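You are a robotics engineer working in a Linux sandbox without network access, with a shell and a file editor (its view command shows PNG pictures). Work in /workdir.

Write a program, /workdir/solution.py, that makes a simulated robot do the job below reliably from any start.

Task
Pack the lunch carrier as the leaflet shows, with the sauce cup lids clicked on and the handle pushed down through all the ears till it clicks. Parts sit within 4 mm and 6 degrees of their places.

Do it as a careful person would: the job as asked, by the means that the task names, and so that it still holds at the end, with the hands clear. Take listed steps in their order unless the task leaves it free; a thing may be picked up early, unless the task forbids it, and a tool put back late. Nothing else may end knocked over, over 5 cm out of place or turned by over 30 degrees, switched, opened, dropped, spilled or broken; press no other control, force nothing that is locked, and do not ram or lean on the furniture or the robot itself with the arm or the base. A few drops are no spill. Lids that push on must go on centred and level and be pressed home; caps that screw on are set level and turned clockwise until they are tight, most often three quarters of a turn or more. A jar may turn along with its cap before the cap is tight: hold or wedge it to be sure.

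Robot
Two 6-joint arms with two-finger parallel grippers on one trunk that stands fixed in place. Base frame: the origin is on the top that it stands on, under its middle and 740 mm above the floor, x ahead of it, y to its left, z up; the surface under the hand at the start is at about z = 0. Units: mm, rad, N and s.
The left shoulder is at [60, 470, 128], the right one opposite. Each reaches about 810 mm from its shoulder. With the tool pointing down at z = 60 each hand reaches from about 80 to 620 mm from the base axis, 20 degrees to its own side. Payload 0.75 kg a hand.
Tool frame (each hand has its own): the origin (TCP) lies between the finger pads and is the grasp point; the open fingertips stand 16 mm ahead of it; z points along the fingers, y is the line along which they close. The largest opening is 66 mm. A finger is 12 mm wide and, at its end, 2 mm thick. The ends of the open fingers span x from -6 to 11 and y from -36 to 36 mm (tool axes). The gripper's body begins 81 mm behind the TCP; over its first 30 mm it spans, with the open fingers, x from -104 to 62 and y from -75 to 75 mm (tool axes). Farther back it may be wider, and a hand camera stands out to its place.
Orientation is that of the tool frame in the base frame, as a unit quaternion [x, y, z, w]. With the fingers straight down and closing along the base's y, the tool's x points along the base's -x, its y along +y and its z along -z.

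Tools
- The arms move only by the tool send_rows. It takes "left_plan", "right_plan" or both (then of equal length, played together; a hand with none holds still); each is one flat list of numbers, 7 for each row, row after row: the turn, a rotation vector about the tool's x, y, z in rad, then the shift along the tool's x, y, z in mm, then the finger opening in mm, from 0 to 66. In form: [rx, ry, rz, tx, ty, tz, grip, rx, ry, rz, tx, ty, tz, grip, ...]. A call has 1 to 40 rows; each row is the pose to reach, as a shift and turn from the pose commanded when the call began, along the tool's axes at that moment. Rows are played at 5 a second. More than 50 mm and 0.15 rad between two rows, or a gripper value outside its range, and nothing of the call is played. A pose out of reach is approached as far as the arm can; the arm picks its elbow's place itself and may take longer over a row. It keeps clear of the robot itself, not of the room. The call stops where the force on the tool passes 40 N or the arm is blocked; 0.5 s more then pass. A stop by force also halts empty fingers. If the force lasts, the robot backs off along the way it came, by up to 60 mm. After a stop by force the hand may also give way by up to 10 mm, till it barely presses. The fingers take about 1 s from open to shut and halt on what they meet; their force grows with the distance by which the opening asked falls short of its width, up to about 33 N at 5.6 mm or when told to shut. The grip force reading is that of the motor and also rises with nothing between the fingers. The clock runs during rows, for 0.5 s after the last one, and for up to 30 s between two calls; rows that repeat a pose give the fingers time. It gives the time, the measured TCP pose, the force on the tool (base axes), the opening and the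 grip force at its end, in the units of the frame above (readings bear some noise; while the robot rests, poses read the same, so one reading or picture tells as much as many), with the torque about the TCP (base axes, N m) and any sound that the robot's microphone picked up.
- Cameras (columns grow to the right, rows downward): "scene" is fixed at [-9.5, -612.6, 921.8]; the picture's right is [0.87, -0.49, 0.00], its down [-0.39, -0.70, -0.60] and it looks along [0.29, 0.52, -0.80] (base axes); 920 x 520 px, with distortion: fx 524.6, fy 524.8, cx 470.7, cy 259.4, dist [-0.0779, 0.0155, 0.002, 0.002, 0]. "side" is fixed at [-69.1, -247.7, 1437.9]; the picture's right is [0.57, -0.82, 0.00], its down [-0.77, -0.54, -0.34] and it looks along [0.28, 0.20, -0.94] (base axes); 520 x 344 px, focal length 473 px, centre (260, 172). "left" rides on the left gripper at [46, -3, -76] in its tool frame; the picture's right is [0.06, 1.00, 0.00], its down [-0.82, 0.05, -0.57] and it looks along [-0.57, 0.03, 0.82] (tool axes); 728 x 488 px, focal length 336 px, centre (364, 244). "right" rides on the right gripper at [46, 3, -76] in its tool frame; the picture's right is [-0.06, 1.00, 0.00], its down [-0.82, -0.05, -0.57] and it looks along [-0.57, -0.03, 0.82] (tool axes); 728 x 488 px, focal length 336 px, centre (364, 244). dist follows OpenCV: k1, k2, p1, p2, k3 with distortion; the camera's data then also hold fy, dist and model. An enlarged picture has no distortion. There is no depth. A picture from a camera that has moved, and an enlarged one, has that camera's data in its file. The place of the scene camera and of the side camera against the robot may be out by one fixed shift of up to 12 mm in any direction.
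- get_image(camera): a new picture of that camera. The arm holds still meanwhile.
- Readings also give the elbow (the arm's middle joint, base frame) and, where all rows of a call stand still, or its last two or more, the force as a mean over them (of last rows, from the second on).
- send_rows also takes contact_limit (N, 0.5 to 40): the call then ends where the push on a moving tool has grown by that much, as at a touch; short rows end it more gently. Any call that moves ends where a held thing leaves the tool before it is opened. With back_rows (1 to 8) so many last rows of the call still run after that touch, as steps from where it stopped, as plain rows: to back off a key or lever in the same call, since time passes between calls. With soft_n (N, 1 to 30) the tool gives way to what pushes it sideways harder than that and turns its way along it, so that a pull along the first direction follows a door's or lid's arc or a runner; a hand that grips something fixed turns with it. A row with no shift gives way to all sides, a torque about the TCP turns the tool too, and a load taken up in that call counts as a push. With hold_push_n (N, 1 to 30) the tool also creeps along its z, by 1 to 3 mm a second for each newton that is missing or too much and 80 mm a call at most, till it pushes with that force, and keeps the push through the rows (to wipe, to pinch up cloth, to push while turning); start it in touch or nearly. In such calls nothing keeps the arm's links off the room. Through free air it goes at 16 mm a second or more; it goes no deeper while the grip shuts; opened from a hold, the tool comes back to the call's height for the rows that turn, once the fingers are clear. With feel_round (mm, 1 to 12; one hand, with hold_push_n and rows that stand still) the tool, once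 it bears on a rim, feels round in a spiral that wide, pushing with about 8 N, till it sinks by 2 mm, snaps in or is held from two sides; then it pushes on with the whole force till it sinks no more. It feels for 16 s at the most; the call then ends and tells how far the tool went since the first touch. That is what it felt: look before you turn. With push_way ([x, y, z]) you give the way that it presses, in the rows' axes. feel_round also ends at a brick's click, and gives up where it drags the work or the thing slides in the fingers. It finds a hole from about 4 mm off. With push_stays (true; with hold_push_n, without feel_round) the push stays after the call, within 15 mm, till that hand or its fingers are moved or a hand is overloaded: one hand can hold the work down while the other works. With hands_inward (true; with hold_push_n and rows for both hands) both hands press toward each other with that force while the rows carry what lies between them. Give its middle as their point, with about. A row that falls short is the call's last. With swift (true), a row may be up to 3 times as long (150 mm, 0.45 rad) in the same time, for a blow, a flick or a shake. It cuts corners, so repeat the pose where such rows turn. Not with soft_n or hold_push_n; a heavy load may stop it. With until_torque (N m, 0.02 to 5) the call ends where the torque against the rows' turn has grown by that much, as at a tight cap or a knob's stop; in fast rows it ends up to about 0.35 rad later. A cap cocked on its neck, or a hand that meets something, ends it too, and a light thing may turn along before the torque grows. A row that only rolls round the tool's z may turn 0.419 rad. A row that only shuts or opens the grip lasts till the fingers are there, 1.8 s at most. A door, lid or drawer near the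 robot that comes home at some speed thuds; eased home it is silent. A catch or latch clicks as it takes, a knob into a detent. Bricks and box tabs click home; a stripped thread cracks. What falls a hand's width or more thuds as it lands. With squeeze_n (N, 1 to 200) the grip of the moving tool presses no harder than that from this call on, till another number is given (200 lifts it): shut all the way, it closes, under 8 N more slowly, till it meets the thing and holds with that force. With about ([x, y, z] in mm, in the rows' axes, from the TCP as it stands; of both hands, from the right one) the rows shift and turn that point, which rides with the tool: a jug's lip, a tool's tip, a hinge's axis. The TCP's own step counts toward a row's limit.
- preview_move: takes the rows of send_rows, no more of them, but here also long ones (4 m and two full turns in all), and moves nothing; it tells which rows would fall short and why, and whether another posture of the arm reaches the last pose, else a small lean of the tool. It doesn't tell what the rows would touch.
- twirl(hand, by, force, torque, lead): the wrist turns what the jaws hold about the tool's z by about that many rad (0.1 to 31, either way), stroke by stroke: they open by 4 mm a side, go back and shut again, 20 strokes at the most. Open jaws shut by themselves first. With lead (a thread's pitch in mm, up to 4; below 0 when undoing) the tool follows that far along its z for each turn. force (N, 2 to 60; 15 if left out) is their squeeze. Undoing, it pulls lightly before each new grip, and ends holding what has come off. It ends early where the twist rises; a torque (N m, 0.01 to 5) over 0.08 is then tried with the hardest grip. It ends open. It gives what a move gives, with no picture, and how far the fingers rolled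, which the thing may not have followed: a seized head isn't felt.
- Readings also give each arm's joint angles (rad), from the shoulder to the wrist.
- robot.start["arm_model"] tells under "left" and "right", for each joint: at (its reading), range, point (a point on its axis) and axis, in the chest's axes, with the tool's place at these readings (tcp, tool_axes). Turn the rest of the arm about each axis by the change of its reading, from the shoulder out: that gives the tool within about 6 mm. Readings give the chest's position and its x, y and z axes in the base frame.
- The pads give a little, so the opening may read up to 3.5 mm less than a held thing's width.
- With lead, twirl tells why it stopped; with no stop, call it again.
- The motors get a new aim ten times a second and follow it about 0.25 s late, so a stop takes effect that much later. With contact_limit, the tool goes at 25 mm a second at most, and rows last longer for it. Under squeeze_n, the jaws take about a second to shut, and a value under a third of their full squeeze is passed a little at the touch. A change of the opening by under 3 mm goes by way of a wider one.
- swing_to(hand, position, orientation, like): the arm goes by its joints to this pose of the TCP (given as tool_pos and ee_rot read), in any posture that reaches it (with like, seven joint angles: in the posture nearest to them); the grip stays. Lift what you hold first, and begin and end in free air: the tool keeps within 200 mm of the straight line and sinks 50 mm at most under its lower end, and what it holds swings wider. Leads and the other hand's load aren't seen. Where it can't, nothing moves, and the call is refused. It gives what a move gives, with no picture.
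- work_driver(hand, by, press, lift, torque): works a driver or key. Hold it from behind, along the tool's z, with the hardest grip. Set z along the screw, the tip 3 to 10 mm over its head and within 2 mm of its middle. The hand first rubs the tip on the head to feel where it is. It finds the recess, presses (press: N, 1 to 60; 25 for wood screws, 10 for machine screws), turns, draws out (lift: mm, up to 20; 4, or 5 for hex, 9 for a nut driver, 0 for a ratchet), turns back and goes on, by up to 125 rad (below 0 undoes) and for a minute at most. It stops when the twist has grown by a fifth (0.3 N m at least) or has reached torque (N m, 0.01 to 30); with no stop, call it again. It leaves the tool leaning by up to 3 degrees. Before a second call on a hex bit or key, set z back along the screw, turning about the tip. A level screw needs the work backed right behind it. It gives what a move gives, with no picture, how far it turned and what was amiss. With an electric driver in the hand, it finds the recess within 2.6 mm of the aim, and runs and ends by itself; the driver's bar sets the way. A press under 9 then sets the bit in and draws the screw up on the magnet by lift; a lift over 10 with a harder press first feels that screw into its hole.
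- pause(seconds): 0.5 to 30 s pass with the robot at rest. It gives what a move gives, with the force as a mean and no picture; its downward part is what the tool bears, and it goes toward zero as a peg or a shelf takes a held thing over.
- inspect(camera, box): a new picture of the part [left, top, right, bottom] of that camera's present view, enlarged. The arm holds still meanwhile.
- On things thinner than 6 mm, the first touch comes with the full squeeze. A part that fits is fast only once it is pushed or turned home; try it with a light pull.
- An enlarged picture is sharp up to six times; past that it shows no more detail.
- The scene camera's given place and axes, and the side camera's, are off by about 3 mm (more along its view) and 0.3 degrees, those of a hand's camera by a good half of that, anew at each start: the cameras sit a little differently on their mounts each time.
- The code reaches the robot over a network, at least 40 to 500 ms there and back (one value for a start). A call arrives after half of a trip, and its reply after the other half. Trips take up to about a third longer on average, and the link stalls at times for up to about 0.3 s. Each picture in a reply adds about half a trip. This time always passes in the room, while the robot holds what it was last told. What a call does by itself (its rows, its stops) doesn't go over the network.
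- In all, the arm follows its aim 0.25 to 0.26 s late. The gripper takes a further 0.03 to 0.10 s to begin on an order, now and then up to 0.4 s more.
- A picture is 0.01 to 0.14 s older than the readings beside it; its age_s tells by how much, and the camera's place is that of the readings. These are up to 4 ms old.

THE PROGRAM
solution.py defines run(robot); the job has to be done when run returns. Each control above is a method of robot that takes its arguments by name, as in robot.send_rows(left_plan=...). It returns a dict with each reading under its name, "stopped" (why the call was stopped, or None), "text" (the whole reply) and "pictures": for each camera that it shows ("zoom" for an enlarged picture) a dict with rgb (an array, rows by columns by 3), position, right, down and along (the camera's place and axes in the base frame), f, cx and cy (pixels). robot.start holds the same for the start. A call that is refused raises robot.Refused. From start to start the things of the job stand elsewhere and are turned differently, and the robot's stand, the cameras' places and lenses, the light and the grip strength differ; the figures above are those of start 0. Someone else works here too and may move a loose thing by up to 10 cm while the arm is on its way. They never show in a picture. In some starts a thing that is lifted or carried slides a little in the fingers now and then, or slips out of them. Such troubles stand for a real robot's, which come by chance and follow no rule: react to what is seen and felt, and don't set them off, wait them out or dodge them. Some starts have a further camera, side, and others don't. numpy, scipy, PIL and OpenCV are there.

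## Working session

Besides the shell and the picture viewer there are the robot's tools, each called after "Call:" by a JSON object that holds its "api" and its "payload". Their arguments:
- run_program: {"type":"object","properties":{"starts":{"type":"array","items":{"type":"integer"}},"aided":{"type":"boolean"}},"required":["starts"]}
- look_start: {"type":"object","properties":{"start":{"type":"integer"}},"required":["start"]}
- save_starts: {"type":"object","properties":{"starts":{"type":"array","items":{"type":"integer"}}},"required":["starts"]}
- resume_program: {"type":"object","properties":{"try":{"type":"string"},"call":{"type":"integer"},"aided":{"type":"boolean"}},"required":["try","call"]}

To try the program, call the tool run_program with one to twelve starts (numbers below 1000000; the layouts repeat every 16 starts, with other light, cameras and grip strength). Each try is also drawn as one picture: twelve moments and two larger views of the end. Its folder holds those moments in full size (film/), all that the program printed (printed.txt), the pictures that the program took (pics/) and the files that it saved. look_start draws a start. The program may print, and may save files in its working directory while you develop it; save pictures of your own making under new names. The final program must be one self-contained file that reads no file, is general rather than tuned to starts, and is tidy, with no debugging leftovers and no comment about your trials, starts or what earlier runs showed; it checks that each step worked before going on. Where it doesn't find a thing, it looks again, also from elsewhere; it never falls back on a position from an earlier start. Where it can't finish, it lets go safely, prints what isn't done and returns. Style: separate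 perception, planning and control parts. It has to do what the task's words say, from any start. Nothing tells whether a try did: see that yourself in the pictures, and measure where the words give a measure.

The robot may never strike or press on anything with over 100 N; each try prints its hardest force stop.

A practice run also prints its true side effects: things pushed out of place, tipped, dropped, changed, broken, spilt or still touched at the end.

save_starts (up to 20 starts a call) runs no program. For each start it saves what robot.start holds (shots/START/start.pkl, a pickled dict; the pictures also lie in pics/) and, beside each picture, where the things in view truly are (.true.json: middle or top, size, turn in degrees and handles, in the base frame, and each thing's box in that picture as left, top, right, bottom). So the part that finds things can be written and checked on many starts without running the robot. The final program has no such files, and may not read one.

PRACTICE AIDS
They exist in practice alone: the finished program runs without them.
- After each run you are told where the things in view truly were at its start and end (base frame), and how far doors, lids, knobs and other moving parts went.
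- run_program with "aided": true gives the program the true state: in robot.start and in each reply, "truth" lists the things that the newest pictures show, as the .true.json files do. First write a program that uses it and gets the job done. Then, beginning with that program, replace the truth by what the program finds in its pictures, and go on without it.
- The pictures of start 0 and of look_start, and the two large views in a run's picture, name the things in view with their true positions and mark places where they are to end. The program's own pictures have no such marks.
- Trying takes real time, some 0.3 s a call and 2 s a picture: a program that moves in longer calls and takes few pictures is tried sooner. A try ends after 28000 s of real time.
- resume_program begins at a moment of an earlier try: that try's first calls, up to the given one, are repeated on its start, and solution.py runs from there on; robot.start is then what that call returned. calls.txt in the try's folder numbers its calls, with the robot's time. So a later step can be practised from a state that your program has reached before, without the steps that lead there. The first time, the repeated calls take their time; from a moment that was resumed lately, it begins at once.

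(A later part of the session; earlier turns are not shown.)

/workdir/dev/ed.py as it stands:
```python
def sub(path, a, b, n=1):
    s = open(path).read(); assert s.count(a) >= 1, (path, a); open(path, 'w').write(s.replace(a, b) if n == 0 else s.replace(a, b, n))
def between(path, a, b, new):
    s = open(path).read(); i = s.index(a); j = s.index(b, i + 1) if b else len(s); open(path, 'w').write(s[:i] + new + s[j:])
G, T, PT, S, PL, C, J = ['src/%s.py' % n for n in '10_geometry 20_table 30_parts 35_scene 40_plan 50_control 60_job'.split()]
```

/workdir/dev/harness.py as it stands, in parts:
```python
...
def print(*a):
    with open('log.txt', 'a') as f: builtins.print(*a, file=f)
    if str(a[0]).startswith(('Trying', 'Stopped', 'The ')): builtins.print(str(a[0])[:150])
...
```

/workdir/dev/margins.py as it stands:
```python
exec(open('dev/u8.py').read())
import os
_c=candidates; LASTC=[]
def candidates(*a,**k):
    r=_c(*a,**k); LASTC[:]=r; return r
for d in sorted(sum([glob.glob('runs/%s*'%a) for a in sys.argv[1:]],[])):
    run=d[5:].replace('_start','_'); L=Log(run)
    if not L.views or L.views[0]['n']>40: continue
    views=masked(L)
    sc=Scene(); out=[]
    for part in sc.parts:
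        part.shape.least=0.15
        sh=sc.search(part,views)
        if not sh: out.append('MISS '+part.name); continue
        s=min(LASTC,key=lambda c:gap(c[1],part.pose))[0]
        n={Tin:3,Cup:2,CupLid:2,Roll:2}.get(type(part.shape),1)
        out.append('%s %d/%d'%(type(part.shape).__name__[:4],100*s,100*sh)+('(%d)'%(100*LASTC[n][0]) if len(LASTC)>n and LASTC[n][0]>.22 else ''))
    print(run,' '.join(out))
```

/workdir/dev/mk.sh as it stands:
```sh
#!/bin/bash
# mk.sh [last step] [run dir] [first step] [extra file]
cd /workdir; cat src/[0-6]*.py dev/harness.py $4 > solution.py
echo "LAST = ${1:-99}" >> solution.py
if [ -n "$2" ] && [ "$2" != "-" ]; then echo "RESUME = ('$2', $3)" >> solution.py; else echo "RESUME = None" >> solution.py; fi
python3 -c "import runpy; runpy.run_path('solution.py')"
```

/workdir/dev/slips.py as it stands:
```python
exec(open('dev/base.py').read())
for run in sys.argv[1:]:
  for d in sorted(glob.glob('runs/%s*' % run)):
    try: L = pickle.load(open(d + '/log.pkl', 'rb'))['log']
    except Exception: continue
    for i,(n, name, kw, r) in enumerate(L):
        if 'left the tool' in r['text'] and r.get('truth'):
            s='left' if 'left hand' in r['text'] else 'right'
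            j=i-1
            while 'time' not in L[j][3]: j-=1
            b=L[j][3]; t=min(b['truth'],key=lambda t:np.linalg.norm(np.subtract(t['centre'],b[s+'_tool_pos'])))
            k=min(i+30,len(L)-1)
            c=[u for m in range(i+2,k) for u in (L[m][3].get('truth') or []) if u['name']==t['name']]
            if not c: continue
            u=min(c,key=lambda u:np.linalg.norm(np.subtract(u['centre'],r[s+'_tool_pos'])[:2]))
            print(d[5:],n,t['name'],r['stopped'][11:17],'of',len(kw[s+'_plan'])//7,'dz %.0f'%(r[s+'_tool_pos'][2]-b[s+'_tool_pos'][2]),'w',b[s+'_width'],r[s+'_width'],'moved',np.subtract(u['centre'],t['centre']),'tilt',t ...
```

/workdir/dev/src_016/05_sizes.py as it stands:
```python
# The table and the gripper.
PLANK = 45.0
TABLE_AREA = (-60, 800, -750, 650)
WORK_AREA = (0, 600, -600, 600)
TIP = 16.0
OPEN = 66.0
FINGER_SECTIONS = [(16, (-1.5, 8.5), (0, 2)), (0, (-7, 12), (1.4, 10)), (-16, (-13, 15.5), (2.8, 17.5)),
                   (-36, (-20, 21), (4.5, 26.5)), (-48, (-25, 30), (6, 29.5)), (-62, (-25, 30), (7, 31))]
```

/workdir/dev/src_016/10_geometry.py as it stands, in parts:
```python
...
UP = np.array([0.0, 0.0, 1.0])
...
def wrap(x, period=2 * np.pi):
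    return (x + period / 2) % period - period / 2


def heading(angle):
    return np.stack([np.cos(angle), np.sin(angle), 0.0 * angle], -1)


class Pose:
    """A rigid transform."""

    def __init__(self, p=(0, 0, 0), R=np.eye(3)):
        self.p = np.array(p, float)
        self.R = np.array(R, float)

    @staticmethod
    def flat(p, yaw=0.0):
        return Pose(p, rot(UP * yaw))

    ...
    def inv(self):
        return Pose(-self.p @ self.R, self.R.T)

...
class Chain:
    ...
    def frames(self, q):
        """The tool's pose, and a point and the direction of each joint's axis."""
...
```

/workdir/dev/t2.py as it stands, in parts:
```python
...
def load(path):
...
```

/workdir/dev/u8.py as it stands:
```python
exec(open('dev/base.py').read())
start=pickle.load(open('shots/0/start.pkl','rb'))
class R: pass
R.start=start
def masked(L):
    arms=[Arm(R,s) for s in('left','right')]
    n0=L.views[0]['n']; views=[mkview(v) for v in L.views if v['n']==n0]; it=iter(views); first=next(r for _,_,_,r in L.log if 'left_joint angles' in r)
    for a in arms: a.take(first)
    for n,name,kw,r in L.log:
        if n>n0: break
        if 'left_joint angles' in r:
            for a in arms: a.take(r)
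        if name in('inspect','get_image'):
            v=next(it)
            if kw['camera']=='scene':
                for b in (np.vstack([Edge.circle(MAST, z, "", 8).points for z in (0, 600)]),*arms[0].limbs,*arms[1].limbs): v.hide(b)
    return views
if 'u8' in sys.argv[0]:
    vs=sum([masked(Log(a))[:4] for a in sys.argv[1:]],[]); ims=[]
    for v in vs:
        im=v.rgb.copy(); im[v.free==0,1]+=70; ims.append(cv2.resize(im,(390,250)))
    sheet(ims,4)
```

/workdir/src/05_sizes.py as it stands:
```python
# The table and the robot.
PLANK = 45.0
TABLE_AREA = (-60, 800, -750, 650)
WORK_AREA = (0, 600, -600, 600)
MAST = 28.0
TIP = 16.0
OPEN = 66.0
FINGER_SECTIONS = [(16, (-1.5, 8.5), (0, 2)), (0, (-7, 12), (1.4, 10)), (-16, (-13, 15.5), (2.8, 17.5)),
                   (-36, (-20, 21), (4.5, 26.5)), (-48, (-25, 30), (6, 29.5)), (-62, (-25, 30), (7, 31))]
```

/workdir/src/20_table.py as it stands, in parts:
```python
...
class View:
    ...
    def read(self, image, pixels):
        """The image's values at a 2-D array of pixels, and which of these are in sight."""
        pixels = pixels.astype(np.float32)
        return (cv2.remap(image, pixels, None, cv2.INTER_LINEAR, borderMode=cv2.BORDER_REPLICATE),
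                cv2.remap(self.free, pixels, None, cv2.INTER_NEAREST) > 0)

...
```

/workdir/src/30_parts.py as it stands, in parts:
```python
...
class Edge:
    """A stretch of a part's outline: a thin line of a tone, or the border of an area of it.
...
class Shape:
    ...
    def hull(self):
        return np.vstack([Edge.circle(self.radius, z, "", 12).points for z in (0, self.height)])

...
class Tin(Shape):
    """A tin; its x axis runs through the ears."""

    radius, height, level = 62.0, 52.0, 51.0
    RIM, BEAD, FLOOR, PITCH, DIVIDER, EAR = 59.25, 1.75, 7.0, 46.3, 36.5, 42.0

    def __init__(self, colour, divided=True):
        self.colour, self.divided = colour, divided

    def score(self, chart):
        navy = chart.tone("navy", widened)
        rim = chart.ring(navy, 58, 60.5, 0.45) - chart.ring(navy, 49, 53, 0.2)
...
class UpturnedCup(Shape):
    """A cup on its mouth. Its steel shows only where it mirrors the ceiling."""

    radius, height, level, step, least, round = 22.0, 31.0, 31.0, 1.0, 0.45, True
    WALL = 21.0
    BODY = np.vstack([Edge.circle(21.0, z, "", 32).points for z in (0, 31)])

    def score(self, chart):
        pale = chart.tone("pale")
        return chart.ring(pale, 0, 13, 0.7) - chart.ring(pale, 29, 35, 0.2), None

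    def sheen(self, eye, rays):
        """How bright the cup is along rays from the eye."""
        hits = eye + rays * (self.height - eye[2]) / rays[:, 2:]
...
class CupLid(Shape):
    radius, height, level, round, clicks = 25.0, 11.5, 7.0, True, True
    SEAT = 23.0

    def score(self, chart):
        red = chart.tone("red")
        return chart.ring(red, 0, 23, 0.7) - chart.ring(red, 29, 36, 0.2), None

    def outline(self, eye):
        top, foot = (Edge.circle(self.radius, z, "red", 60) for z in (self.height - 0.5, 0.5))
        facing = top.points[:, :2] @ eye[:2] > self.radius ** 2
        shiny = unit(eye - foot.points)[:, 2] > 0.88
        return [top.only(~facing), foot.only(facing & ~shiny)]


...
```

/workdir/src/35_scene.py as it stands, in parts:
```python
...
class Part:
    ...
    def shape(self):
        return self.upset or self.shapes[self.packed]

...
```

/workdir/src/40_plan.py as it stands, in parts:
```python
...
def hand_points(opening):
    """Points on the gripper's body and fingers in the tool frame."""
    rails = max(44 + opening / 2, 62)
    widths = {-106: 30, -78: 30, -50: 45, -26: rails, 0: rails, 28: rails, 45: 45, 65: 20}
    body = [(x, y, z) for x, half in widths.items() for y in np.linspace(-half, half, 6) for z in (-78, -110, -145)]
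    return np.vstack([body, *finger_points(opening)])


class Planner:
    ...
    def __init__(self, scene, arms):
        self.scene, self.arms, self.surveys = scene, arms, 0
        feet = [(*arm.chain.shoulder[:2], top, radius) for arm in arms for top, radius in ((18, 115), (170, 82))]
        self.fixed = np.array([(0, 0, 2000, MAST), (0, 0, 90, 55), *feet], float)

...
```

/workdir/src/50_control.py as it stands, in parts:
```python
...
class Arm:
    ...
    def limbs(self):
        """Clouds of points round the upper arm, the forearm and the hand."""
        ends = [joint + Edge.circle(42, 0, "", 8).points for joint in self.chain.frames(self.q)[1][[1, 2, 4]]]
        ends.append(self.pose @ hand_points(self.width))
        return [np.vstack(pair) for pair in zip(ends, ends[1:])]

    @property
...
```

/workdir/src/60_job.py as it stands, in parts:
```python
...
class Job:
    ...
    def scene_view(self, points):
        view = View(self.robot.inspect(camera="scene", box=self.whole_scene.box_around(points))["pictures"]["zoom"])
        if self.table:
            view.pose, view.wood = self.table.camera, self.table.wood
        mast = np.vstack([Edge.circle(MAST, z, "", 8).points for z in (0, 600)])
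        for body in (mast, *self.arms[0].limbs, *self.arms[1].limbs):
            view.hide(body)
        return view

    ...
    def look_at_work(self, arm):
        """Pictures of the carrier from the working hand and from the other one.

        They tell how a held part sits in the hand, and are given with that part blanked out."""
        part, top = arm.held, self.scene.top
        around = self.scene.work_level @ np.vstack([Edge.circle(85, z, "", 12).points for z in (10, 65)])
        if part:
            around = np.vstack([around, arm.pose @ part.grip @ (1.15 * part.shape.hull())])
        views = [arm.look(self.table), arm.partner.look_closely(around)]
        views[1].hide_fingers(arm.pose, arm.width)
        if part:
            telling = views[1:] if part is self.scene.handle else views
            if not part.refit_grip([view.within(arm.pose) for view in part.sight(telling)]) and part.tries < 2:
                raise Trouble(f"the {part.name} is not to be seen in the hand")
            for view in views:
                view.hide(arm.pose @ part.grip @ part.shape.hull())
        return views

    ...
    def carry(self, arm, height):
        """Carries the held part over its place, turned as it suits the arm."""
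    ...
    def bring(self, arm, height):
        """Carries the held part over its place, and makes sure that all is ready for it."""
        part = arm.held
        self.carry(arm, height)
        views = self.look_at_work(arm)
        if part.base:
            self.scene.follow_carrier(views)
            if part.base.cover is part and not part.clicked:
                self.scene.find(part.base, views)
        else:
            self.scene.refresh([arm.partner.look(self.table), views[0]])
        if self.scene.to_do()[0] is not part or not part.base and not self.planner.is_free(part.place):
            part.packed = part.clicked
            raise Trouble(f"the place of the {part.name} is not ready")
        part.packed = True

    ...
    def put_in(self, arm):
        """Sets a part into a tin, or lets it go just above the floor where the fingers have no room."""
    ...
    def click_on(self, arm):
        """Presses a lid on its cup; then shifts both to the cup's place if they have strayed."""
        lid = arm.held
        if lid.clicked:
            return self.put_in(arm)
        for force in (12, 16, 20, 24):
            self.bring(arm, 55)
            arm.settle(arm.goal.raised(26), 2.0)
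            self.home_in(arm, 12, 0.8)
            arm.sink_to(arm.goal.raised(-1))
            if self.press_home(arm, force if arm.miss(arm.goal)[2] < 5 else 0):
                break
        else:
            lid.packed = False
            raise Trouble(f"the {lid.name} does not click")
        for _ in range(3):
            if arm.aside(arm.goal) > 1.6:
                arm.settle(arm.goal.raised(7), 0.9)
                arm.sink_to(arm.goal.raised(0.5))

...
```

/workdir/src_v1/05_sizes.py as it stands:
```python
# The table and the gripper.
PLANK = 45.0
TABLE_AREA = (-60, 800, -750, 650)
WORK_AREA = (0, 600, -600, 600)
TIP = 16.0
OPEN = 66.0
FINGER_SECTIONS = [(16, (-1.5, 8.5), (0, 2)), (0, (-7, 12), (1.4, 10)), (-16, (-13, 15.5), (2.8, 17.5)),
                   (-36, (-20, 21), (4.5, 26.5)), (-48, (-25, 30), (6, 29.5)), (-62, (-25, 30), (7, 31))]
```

```bash
cd /workdir && cat > dev/e6.py <<'E'
exec(open('dev/ed.py').read())
sub(J,'''        mast = np.vstack([Edge.circle(MAST, z, "", 8).points for z in (0, 600)])
        for body in (mast, ''','''        for body in (rod(*MAST), ''')
sub(C,'''        ends = [joint + Edge.circle(42, 0, "", 8).points for joint in self.chain.frames(self.q)[1][[1, 2, 4]]]
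        ends.append(self.pose @ hand_points(self.width))
        return [np.vstack(pair) for pair in zip(ends, ends[1:])]
''','''        shoulder, elbow, wrist = self.chain.frames(self.q)[1][[1, 2, 4]]
        return rod(shoulder, elbow, 42), rod(elbow, wrist, 45), np.vstack([wrist, self.pose @ hand_points(self.width)])
''')
sub(PL,'(0, 0, 2000, MAST)','(0, 0, 2000, MAST[2])')
sub('src/05_sizes.py','MAST = 28.0','MAST = (0, 0, 60), (-190, 0, 600), 28.0')
sub(G,'''class Pose:''','''def rod(a, b, radius, count=12):
    """Points on two level circles round the ends of a rod."""
    circle = radius * heading(np.linspace(0, 2 * np.pi, count, endpoint=False))
    return np.vstack([a + circle, b + circle])


class Pose:''')
sub(PT,'np.vstack([Edge.circle(self.radius, z, "", 12).points for z in (0, self.height)])','rod(0 * UP, self.height * UP, self.radius)')
sub(PT,'np.vstack([Edge.circle(21.0, z, "", 32).points for z in (0, 31)])','rod(0 * UP, height * UP, WALL, 32)')
sub(J,'np.vstack([Edge.circle(85, z, "", 12).points for z in (10, 65)])','rod(10 * UP, 65 * UP, 85)')
sub('dev/u8.py','np.vstack([Edge.circle(MAST, z, "", 8).points for z in (0, 600)])','rod(*MAST)')
sub(PT,'radius, height, level = 62.0, 52.0, 51.0','radius, height, level, least = 62.0, 52.0, 51.0, 0.3')
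sub(PT,'radius, height, level, round, clicks = 25.0, 11.5, 7.0, True, True','radius, height, level, least, round, clicks = 25.0, 11.5, 7.0, 0.3, True, True')
sub(J,'''        self.carry(arm, height)
        views = self.look_at_work(arm)''','''        self.carry(arm, height)
        part.clicked |= part.shape.clicks and arm.heard_click
        views = self.look_at_work(arm)''')
sub(J,'''        if lid.clicked:
            return self.put_in(arm)
        for force in (12, 16, 20, 24):
            self.bring(arm, 55)
''','''        for force in (12, 16, 20, 24):
            if not lid.clicked:
                self.bring(arm, 55)
            if lid.clicked:
                return self.put_in(arm)
''')
E
python3 dev/e6.py; python3 dev/margins.py 024_start3[479] > /tmp/m1 & python3 dev/margins.py 020_start2[379] > /tmp/m2; wait; cat /tmp/m1 /tmp/m2; sed -n 100,135p runs/024_start36/log.txt | cut -c1-200
```

```text
024_34 Tin 74/97 Tin 75/82 Tin 50/76 Hand 73/87(25) TinL 89/97 CupL 78/91 CupL 78/88 Cup 94/99(34) Cup 94/98(34) Roll 84/90(41) Roll 83/90(41)
024_37 Tin 66/80 Tin 81/93 Tin 77/91 Hand 53/79(23) TinL 89/95 CupL 60/87 CupL 44/77 Cup 92/99(26) Cup 90/100(26) Roll 77/87(34) Roll 54/88(34)
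024_39 Tin 72/92 Tin 73/85 Tin 75/89 Hand 75/83(27) TinL 86/88 CupL 77/92 CupL 73/94 Cup 93/100(31) Cup 91/98(31) Roll 84/53(42) Roll 81/80(42)
020_23 Tin 65/94 Tin 70/78 Tin 55/85 Hand 69/81(26) TinL 82/85 CupL 76/95 CupL 74/92 Cup 92/100(32) Cup 91/99(32) Roll 88/74(44) Roll 71/94(44)
020_27 Tin 72/94 Tin 77/81 Tin 64/86 Hand 70/83(26) TinL 91/85(27) CupL 73/81 CupL 70/67 Cup 94/100(24) Cup 92/99(24) Roll 88/61(44) Roll 84/84(44)
020_29 Tin 71/93 Tin 64/82 Tin 70/92 Hand 75/77(26) TinL 85/85 CupL 64/83 CupL 55/85 Cup 93/99(36) Cup 92/99(36) Roll 81/95(52) Roll 72/69(52)
   go #140 miss [-0.5  0.8 -0.2] held [-0.7 -0.8 11.8] yaw -0.4 tilt [0.2 0.2] F [-0.8, 0.4, 2.7] 
   go #141 miss [ 0.4  0.5 -0.9] held [-0.6  0.3 11.1] yaw 0.0 tilt [0.2 0. ] F [0.4, -1.0, 2.8] 
   fit68 CupLid v2 share 0.98 moved [-0.1 -0.  -0. ] [ 0.  0. -0.] -> [ 2.4 -0.1 21.5]
   go #145 miss [ 0.3 -1.1  3.4] held [0.5 0.9 2.4] yaw 0.1 tilt [-0.1 -0.1] F [1.4, -7.7, 9.1] 
   press #146 4  held [0.8 1.1 2.2] yaw 0.1 tilt [-0.3 -0.2] F [-1.4, 3.8, 10.2] 
   press #147 4  held [0.7 1.1 2.1] yaw 0.2 tilt [-0.4 -0.3] F [-1.5, 0.0, 12.6] 
   press #148 4  held [0.7 1.1 2. ] yaw 0.2 tilt [-0.5 -0.4] F [1.0, -4.4, 17.6] 
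   press #149 -12  held [0.5 0.9 2.2] yaw 0.2 tilt [-0.3 -0.3] F [-4.2, 11.1, 3.8] 
   go #150 miss [ 0.3  0.4 -2.2] held [-0.6  0.1 52.8] yaw 0.3 tilt [0.2 0.1] F [-2.1, 10.9, -2.2] 
   fit69 CupLid v2 share 0.24 moved [-0.1 -0.  -0.1] [ 0.   0.3 -0. ] -> [ 2.4 -0.1 21.5]
   fit70 CupLid v2 share 1.00 moved [ 1.  -0.4  0.7] [-0.8  7.   0. ] -> [ 3.5 -0.5 22.3]
   fit71 Tin v2 share 0.87 moved [ 0.1  0.3 -0. ] [ 0. -0.  0.] -> [195.8 -32.3  -0. ]
   fit72 PackedCup v2 share 0.94 moved [-0.5  2.1 -0. ] [-0.  0. -0.] -> [186.7 -54.8   7. ]
   TROUBLE ('the place of the sauce cup lid is not ready',) ['work', 'advance', 'advance', 'pack', 'click_on', 'bring']
Trying again: the place of the sauce cup lid is not ready
  TRUE teal tin [ 0.  0. 26.] yaw 0 tilt 0; sauce cup [-0.1 29.4 23. ] yaw -83 tilt 0; sauce cup [ -0.5 -24.3  23. ] yaw 46 tilt 0; sauce cup lid [ -1.1 -25.6  89. ] yaw -49 tilt 7
  SEEN teal tin [ 0.  0. -0.] yaw 0.0; sauce cup [ 1.9 24.1  7. ] yaw -89.8; sauce cup [  0.1 -29.5   7. ] yaw -89.9
STEP recover after call 153 t=251 cpu 18
   go #156 miss [ 0.9  0.8 -0.1] held [-430.6  172.9   17.9] yaw -27.8 tilt [ 0.  -0.3] F [2.0, -0.4, 3.1] 
   go #157 miss [ 0.1 -0.2 -0.6] held [-430.4  173.     7.8] yaw -28.0 tilt [ 0.1 -0. ] F [2.2, 0.1, 3.5] 
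   go #158 miss [ 0.5 -0.3  1. ] held [-430.3  173.6   -0.3] yaw -28.0 tilt [ 0.  -0.1] F [2.4, 0.1, 2.9] 
   go #159 miss [ 0.  -0.3  0.2] held [-430.   173.7  -10.7] yaw -28.2 tilt [-0. -0.] F [2.2, -1.1, 3.3] 
   go #160 miss [-0.1  0.6 -0. ] held [-430.7  173.4  -20.5] yaw -28.3 tilt [0.3 0.1] F [3.0, -0.7, 2.6] 
   go #161 miss [-0.1  0.2  0.1] held [-430.9  173.2  -29.9] yaw -28.5 tilt [ 0.3 -0. ] F [2.6, -0.8, 3.0] 
   grip #162 left width 56.6 force 0.1
   go #163 miss [ 0.6  1.2 -0.3]
  TRUE teal tin [ 0.  0. 26.] yaw 0 tilt 0; sauce cup [-0.1 29.4 23. ] yaw -83 tilt 0; sauce cup [ -0.5 -24.3  23. ] yaw 46 tilt 0; sauce cup lid [ -1.1 -25.6  89. ] yaw -49 tilt 7
  SEEN teal tin [ 0.  0. -0.] yaw 0.0; sauce cup [ 1.9 24.1  7. ] yaw -89.8; sauce cup [  0.1 -29.5   7. ] yaw -89.9
STEP 2 sauce cup after call 163 t=278 cpu 18
   fit73 PackedCup v1 share 1.00 moved [ 0.7 -1.1  0. ] [-0.  0. -0.] -> [187.4 -55.8   7. ]
   go #167 miss [-0.7  0.7  0.5]
   fit74 PackedCup v1 share 0.93 moved [ 0.2 -0.1  0. ] [-0.  0. -0.] -> [187.6 -55.9   7. ]
   fit75 PackedCup v2 share 0.89 moved [-0.2  0.1  0. ] [-0.  0. -0.] -> [187.4 -55.9   7. ]
   grip #170 left width 52.0 force 0.1
   go #171 miss [-0.5  0.5 -2.8]
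   go #172 miss [-0.6  0.7 -0.8]
```

```bash
cd /workdir && python3 dev/ev.py 014 015 016 020 2>/dev/null | grep -v "carrier handle" | awk '/^runs/{r=$0;next}{print r,$0}' | cut -c6-140 | grep -v stopped; python3 dev/slips.py 014 015 016 020 2>&1 | cut -c1-110; grep -n "TROUBLE" runs/016_start21/log.txt | head -5 | cut -c1-200
```

```text
015_start5   #72 t=112 sauce cup [332.0, 238.0, 16.0] -> [276.0, 319.0, 16.0] hand 111
015_start9   #40 t=70 teal tin [225.0, -68.0, 26.0] -> [149.0, -68.0, 26.0] hand 105
015_start9   #41 t=71 teal tin [149.0, -68.0, 26.0] -> [132.0, -68.0, 26.0] hand 118
016_start15   #41 t=65 teal tin [167.0, 48.0, 26.0] -> [141.0, 54.0, 26.0] hand 108
016_start20   #71 t=120 sauce cup [299.0, 255.0, 16.0] -> [277.0, 247.0, 16.0] hand 103
016_start21   #155 t=288 sauce cup lid [86.0, 321.0, 6.0] -> [74.0, 411.0, 6.0] hand 98
020_start17   #40 t=64 teal tin [278.0, 42.0, 26.0] -> [346.0, 45.0, 26.0] hand 96
020_start17   #348 t=575 spring roll [119.0, -77.0, 70.0] -> [119.0, -79.0, 13.0] hand 138
020_start19   #153 t=274 sauce cup [327.0, 292.0, 71.0] -> [383.0, 283.0, 22.0] hand 134
015_start10 262 spring roll row 5  of 15 dz 6 w 26.1 13.4 moved [1. 1. 0.] tilt 0 0 []
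015_start10 278 spring roll row 5  of 15 dz 10 w 28.2 17.4 moved [ 0. -2.  0.] tilt 0 0 []
015_start13 243 spring roll row 6  of 16 dz 10 w 29.6 15.9 moved [1. 0. 0.] tilt 1 1 []
015_start5 123 sauce cup row 10 of 10 dz 43 w 43.5 24.7 moved [-2.  1.  0.] tilt 0 0 []
015_start7 278 spring roll row 6  of 15 dz 11 w 29.2 16.8 moved [0. 0. 0.] tilt 0 0 []
015_start9 281 spring roll row 7  of 15 dz 8 w 25.2 12.6 moved [0. 3. 0.] tilt 43 42 []
016_start16 227 spring roll row 11 of 11 dz 51 w 29.8 11.2 moved [ 42. -10.   0.] tilt 0 180 []
020_start17 196 cream tin row 11 of 11 dz 57 w 1.3 0.0 moved [1. 0. 0.] tilt 0 0 []
020_start17 303 spring roll row 5  of 18 dz 12 w 29.9 16.9 moved [ 4. -3.  0.] tilt 1 0 []
020_start17 348 spring roll row 12 of 36 dz 65 w 29.6 5.2 moved [  0.  -2. -57.] tilt 0 0 []
020_start19 76 sauce cup row 11 of 11 dz 54 w 43.5 27.1 moved [ 8. 40.  0.] tilt 0 0 []
020_start19 153 sauce cup row 14 of 27 dz 9 w 43.5 25.1 moved [ 56.  -9. -49.] tilt 0 87 []
020_start24 281 yellow tin row 11 of 11 dz 57 w 1.8 0.0 moved [3. 1. 0.] tilt 0 0 []
020_start27 312 tin lid row 1  of 40 dz 1 w 0.0 0.0 moved [0. 0. 0.] tilt 0 0 []
020_start28 107 sauce cup row 11 of 11 dz 56 w 43.5 27.2 moved [ 1. -4.  0.] tilt 0 0 []
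020_start28 272 spring roll row 11 of 11 dz 56 w 29.8 12.5 moved [-28.   4.   2.] tilt 0 90 []
118:   TROUBLE ('the sauce cup lid is not to be seen',) ['work', 'advance', 'advance', 'pack', 'take_hold', 'find']
131:   TROUBLE ('not to be seen: sauce cup lid',) ['run', 'work', 'work', 'advance', 'advance', 'survey']
149:   TROUBLE ('not to be seen: sauce cup lid',) ['run', 'work', 'work', 'advance', 'advance', 'survey']
167:   TROUBLE ('not to be seen: sauce cup lid',) ['run', 'work', 'work', 'advance', 'advance', 'survey']
185:   TROUBLE ('not to be seen: sauce cup lid',) ['run', 'work', 'work', 'advance', 'advance', 'survey']
```

```bash
cd /workdir && dev/mk.sh; rm -rf runs/00* runs/01[0-3]*; cat > dev/judge.py <<'E'
exec(open('dev/base.py').read())
for d in sorted(sum([glob.glob('runs/%s*'%a) for a in sys.argv[1:]],[])):
    L=pickle.load(open(d+'/log.pkl','rb'))['log']; last={}
    for n,name,kw,r in L:
        tr=r.get('truth') or []; by={t['name']:t for t in tr}
        for nm,base,k in (('sauce cup','teal tin',2),('sauce cup lid','teal tin',2),('spring roll','cream tin',2),('cream tin','teal tin',1),('yellow tin','cream tin',1),('tin lid','yellow tin',1),('carrier handle','teal tin',1)):
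            ts=[t for t in tr if t['name']==nm]
            if len(ts)==k and base in by: last[nm]=ts,by[base]
    out=[]; ok=True
    for nm,(ts,b) in last.items():
        y,z={'sauce cup':(28,23),'sauce cup lid':(28,36),'spring roll':(24,66),'cream tin':(0,72),'yellow tin':(0,118),'tin lid':(0,155),'carrier handle':(0,117)}[nm]
        B=Pose.flat(b['centre'][:2]+[0],np.radians(b['yaw']))
        for t in ts:
            p=B.inv@t['centre']; e=np.linalg.norm([p[0],abs(p[1])-y,p[2]-z]); a=0 if 'cup' in nm or 'lid' in nm else abs(wrap(t['yaw']-b['yaw'],180)); ti=abs(wrap(t['tilt'],180))
            bad=e>4 or a>6 or ti>6; ok&=not bad
            out.append('%s %.1f/%d/%d%s'%(nm.split()[-1][:3],e,a,ti,'!' if bad else ''))
    snaps=sum('snap' in r['text'] for _,_,_,r in L)
    print(d[5:],'OK ' if ok else 'BAD',snaps,' '.join(out))
E
python3 dev/judge.py 024
```

```text
024_start19 OK  3 cup 1.2/0/0 cup 1.1/0/0 lid 1.1/0/0 lid 1.2/0/0 rol 1.3/0/0 rol 1.6/1/0 tin 1.0/0/0 tin 1.0/0/0 lid 1.0/0/0 han 0.0/0/0
024_start21 OK  3 cup 0.1/0/0 cup 0.1/0/0 lid 0.1/0/0 lid 0.1/0/0 rol 0.7/1/0 rol 0.7/0/0 tin 1.0/0/0 tin 1.0/1/0 lid 1.0/0/0 han 0.0/1/0
024_start23 OK  3 cup 0.7/0/0 cup 1.4/0/0 lid 0.7/0/0 lid 1.4/0/0 rol 0.4/0/0 rol 2.3/2/0 tin 0.0/1/0 tin 1.0/1/0 lid 2.0/0/0 han 0.0/0/0
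024_start28 OK  3 cup 2.5/0/0 cup 0.3/0/0 lid 2.5/0/0 lid 0.3/0/0 rol 1.4/1/0 rol 0.1/1/0 tin 1.0/0/0 tin 1.0/0/0 lid 1.4/0/0 han 0.0/0/0
024_start33 OK  3 cup 1.4/0/0 cup 0.7/0/0 lid 0.7/0/0 lid 1.4/0/0 rol 1.7/2/0 rol 2.3/1/0 tin 1.0/0/0 tin 0.0/0/0 lid 2.2/0/0 han 0.0/0/0
024_start34 OK  3 cup 1.2/0/0 cup 2.2/0/0 lid 1.2/0/0 lid 2.2/0/0 rol 0.1/1/0 rol 0.1/0/0 tin 1.4/0/0 tin 1.4/1/0 lid 1.0/0/0 han 0.0/0/0
024_start35 OK  3 cup 1.4/0/0 cup 1.7/0/0 lid 1.4/0/0 lid 1.7/0/0 rol 2.2/1/0 rol 1.0/1/0 tin 1.0/1/0 tin 1.0/1/0 lid 1.0/0/0 han 0.0/1/0
024_start36 OK  3 cup 0.9/0/0 cup 0.9/0/0 lid 0.9/0/0 lid 0.9/0/0 rol 1.0/1/0 rol 0.1/1/0 tin 1.0/1/0 tin 1.0/0/0 lid 1.4/0/0 han 0.0/1/0
024_start37 OK  3 cup 0.5/0/0 cup 1.4/0/0 lid 0.5/0/0 lid 1.4/0/0 rol 0.6/1/0 rol 1.9/1/0 tin 1.0/0/0 tin 1.4/0/0 lid 1.0/0/0 han 0.0/0/0
024_start38 OK  3 cup 0.1/0/0 cup 0.9/0/0 lid 0.9/0/0 lid 0.1/0/0 rol 1.3/1/0 rol 1.6/0/0 tin 1.0/1/0 tin 1.4/1/0 lid 2.0/0/0 han 0.0/0/0
024_start39 OK  3 cup 0.7/0/0 cup 1.3/0/0 lid 0.7/0/0 lid 1.3/0/0 rol 1.4/2/0 rol 1.1/0/0 tin 1.0/0/0 tin 1.0/0/0 lid 2.0/0/0 han 0.0/0/0
024_start40 OK  3 cup 1.8/0/0 cup 1.2/0/0 lid 1.8/0/0 lid 1.2/0/0 rol 2.8/1/0 rol 2.5/1/0 tin 1.4/0/0 tin 0.0/1/0 lid 1.4/0/0 han 0.0/1/0
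```

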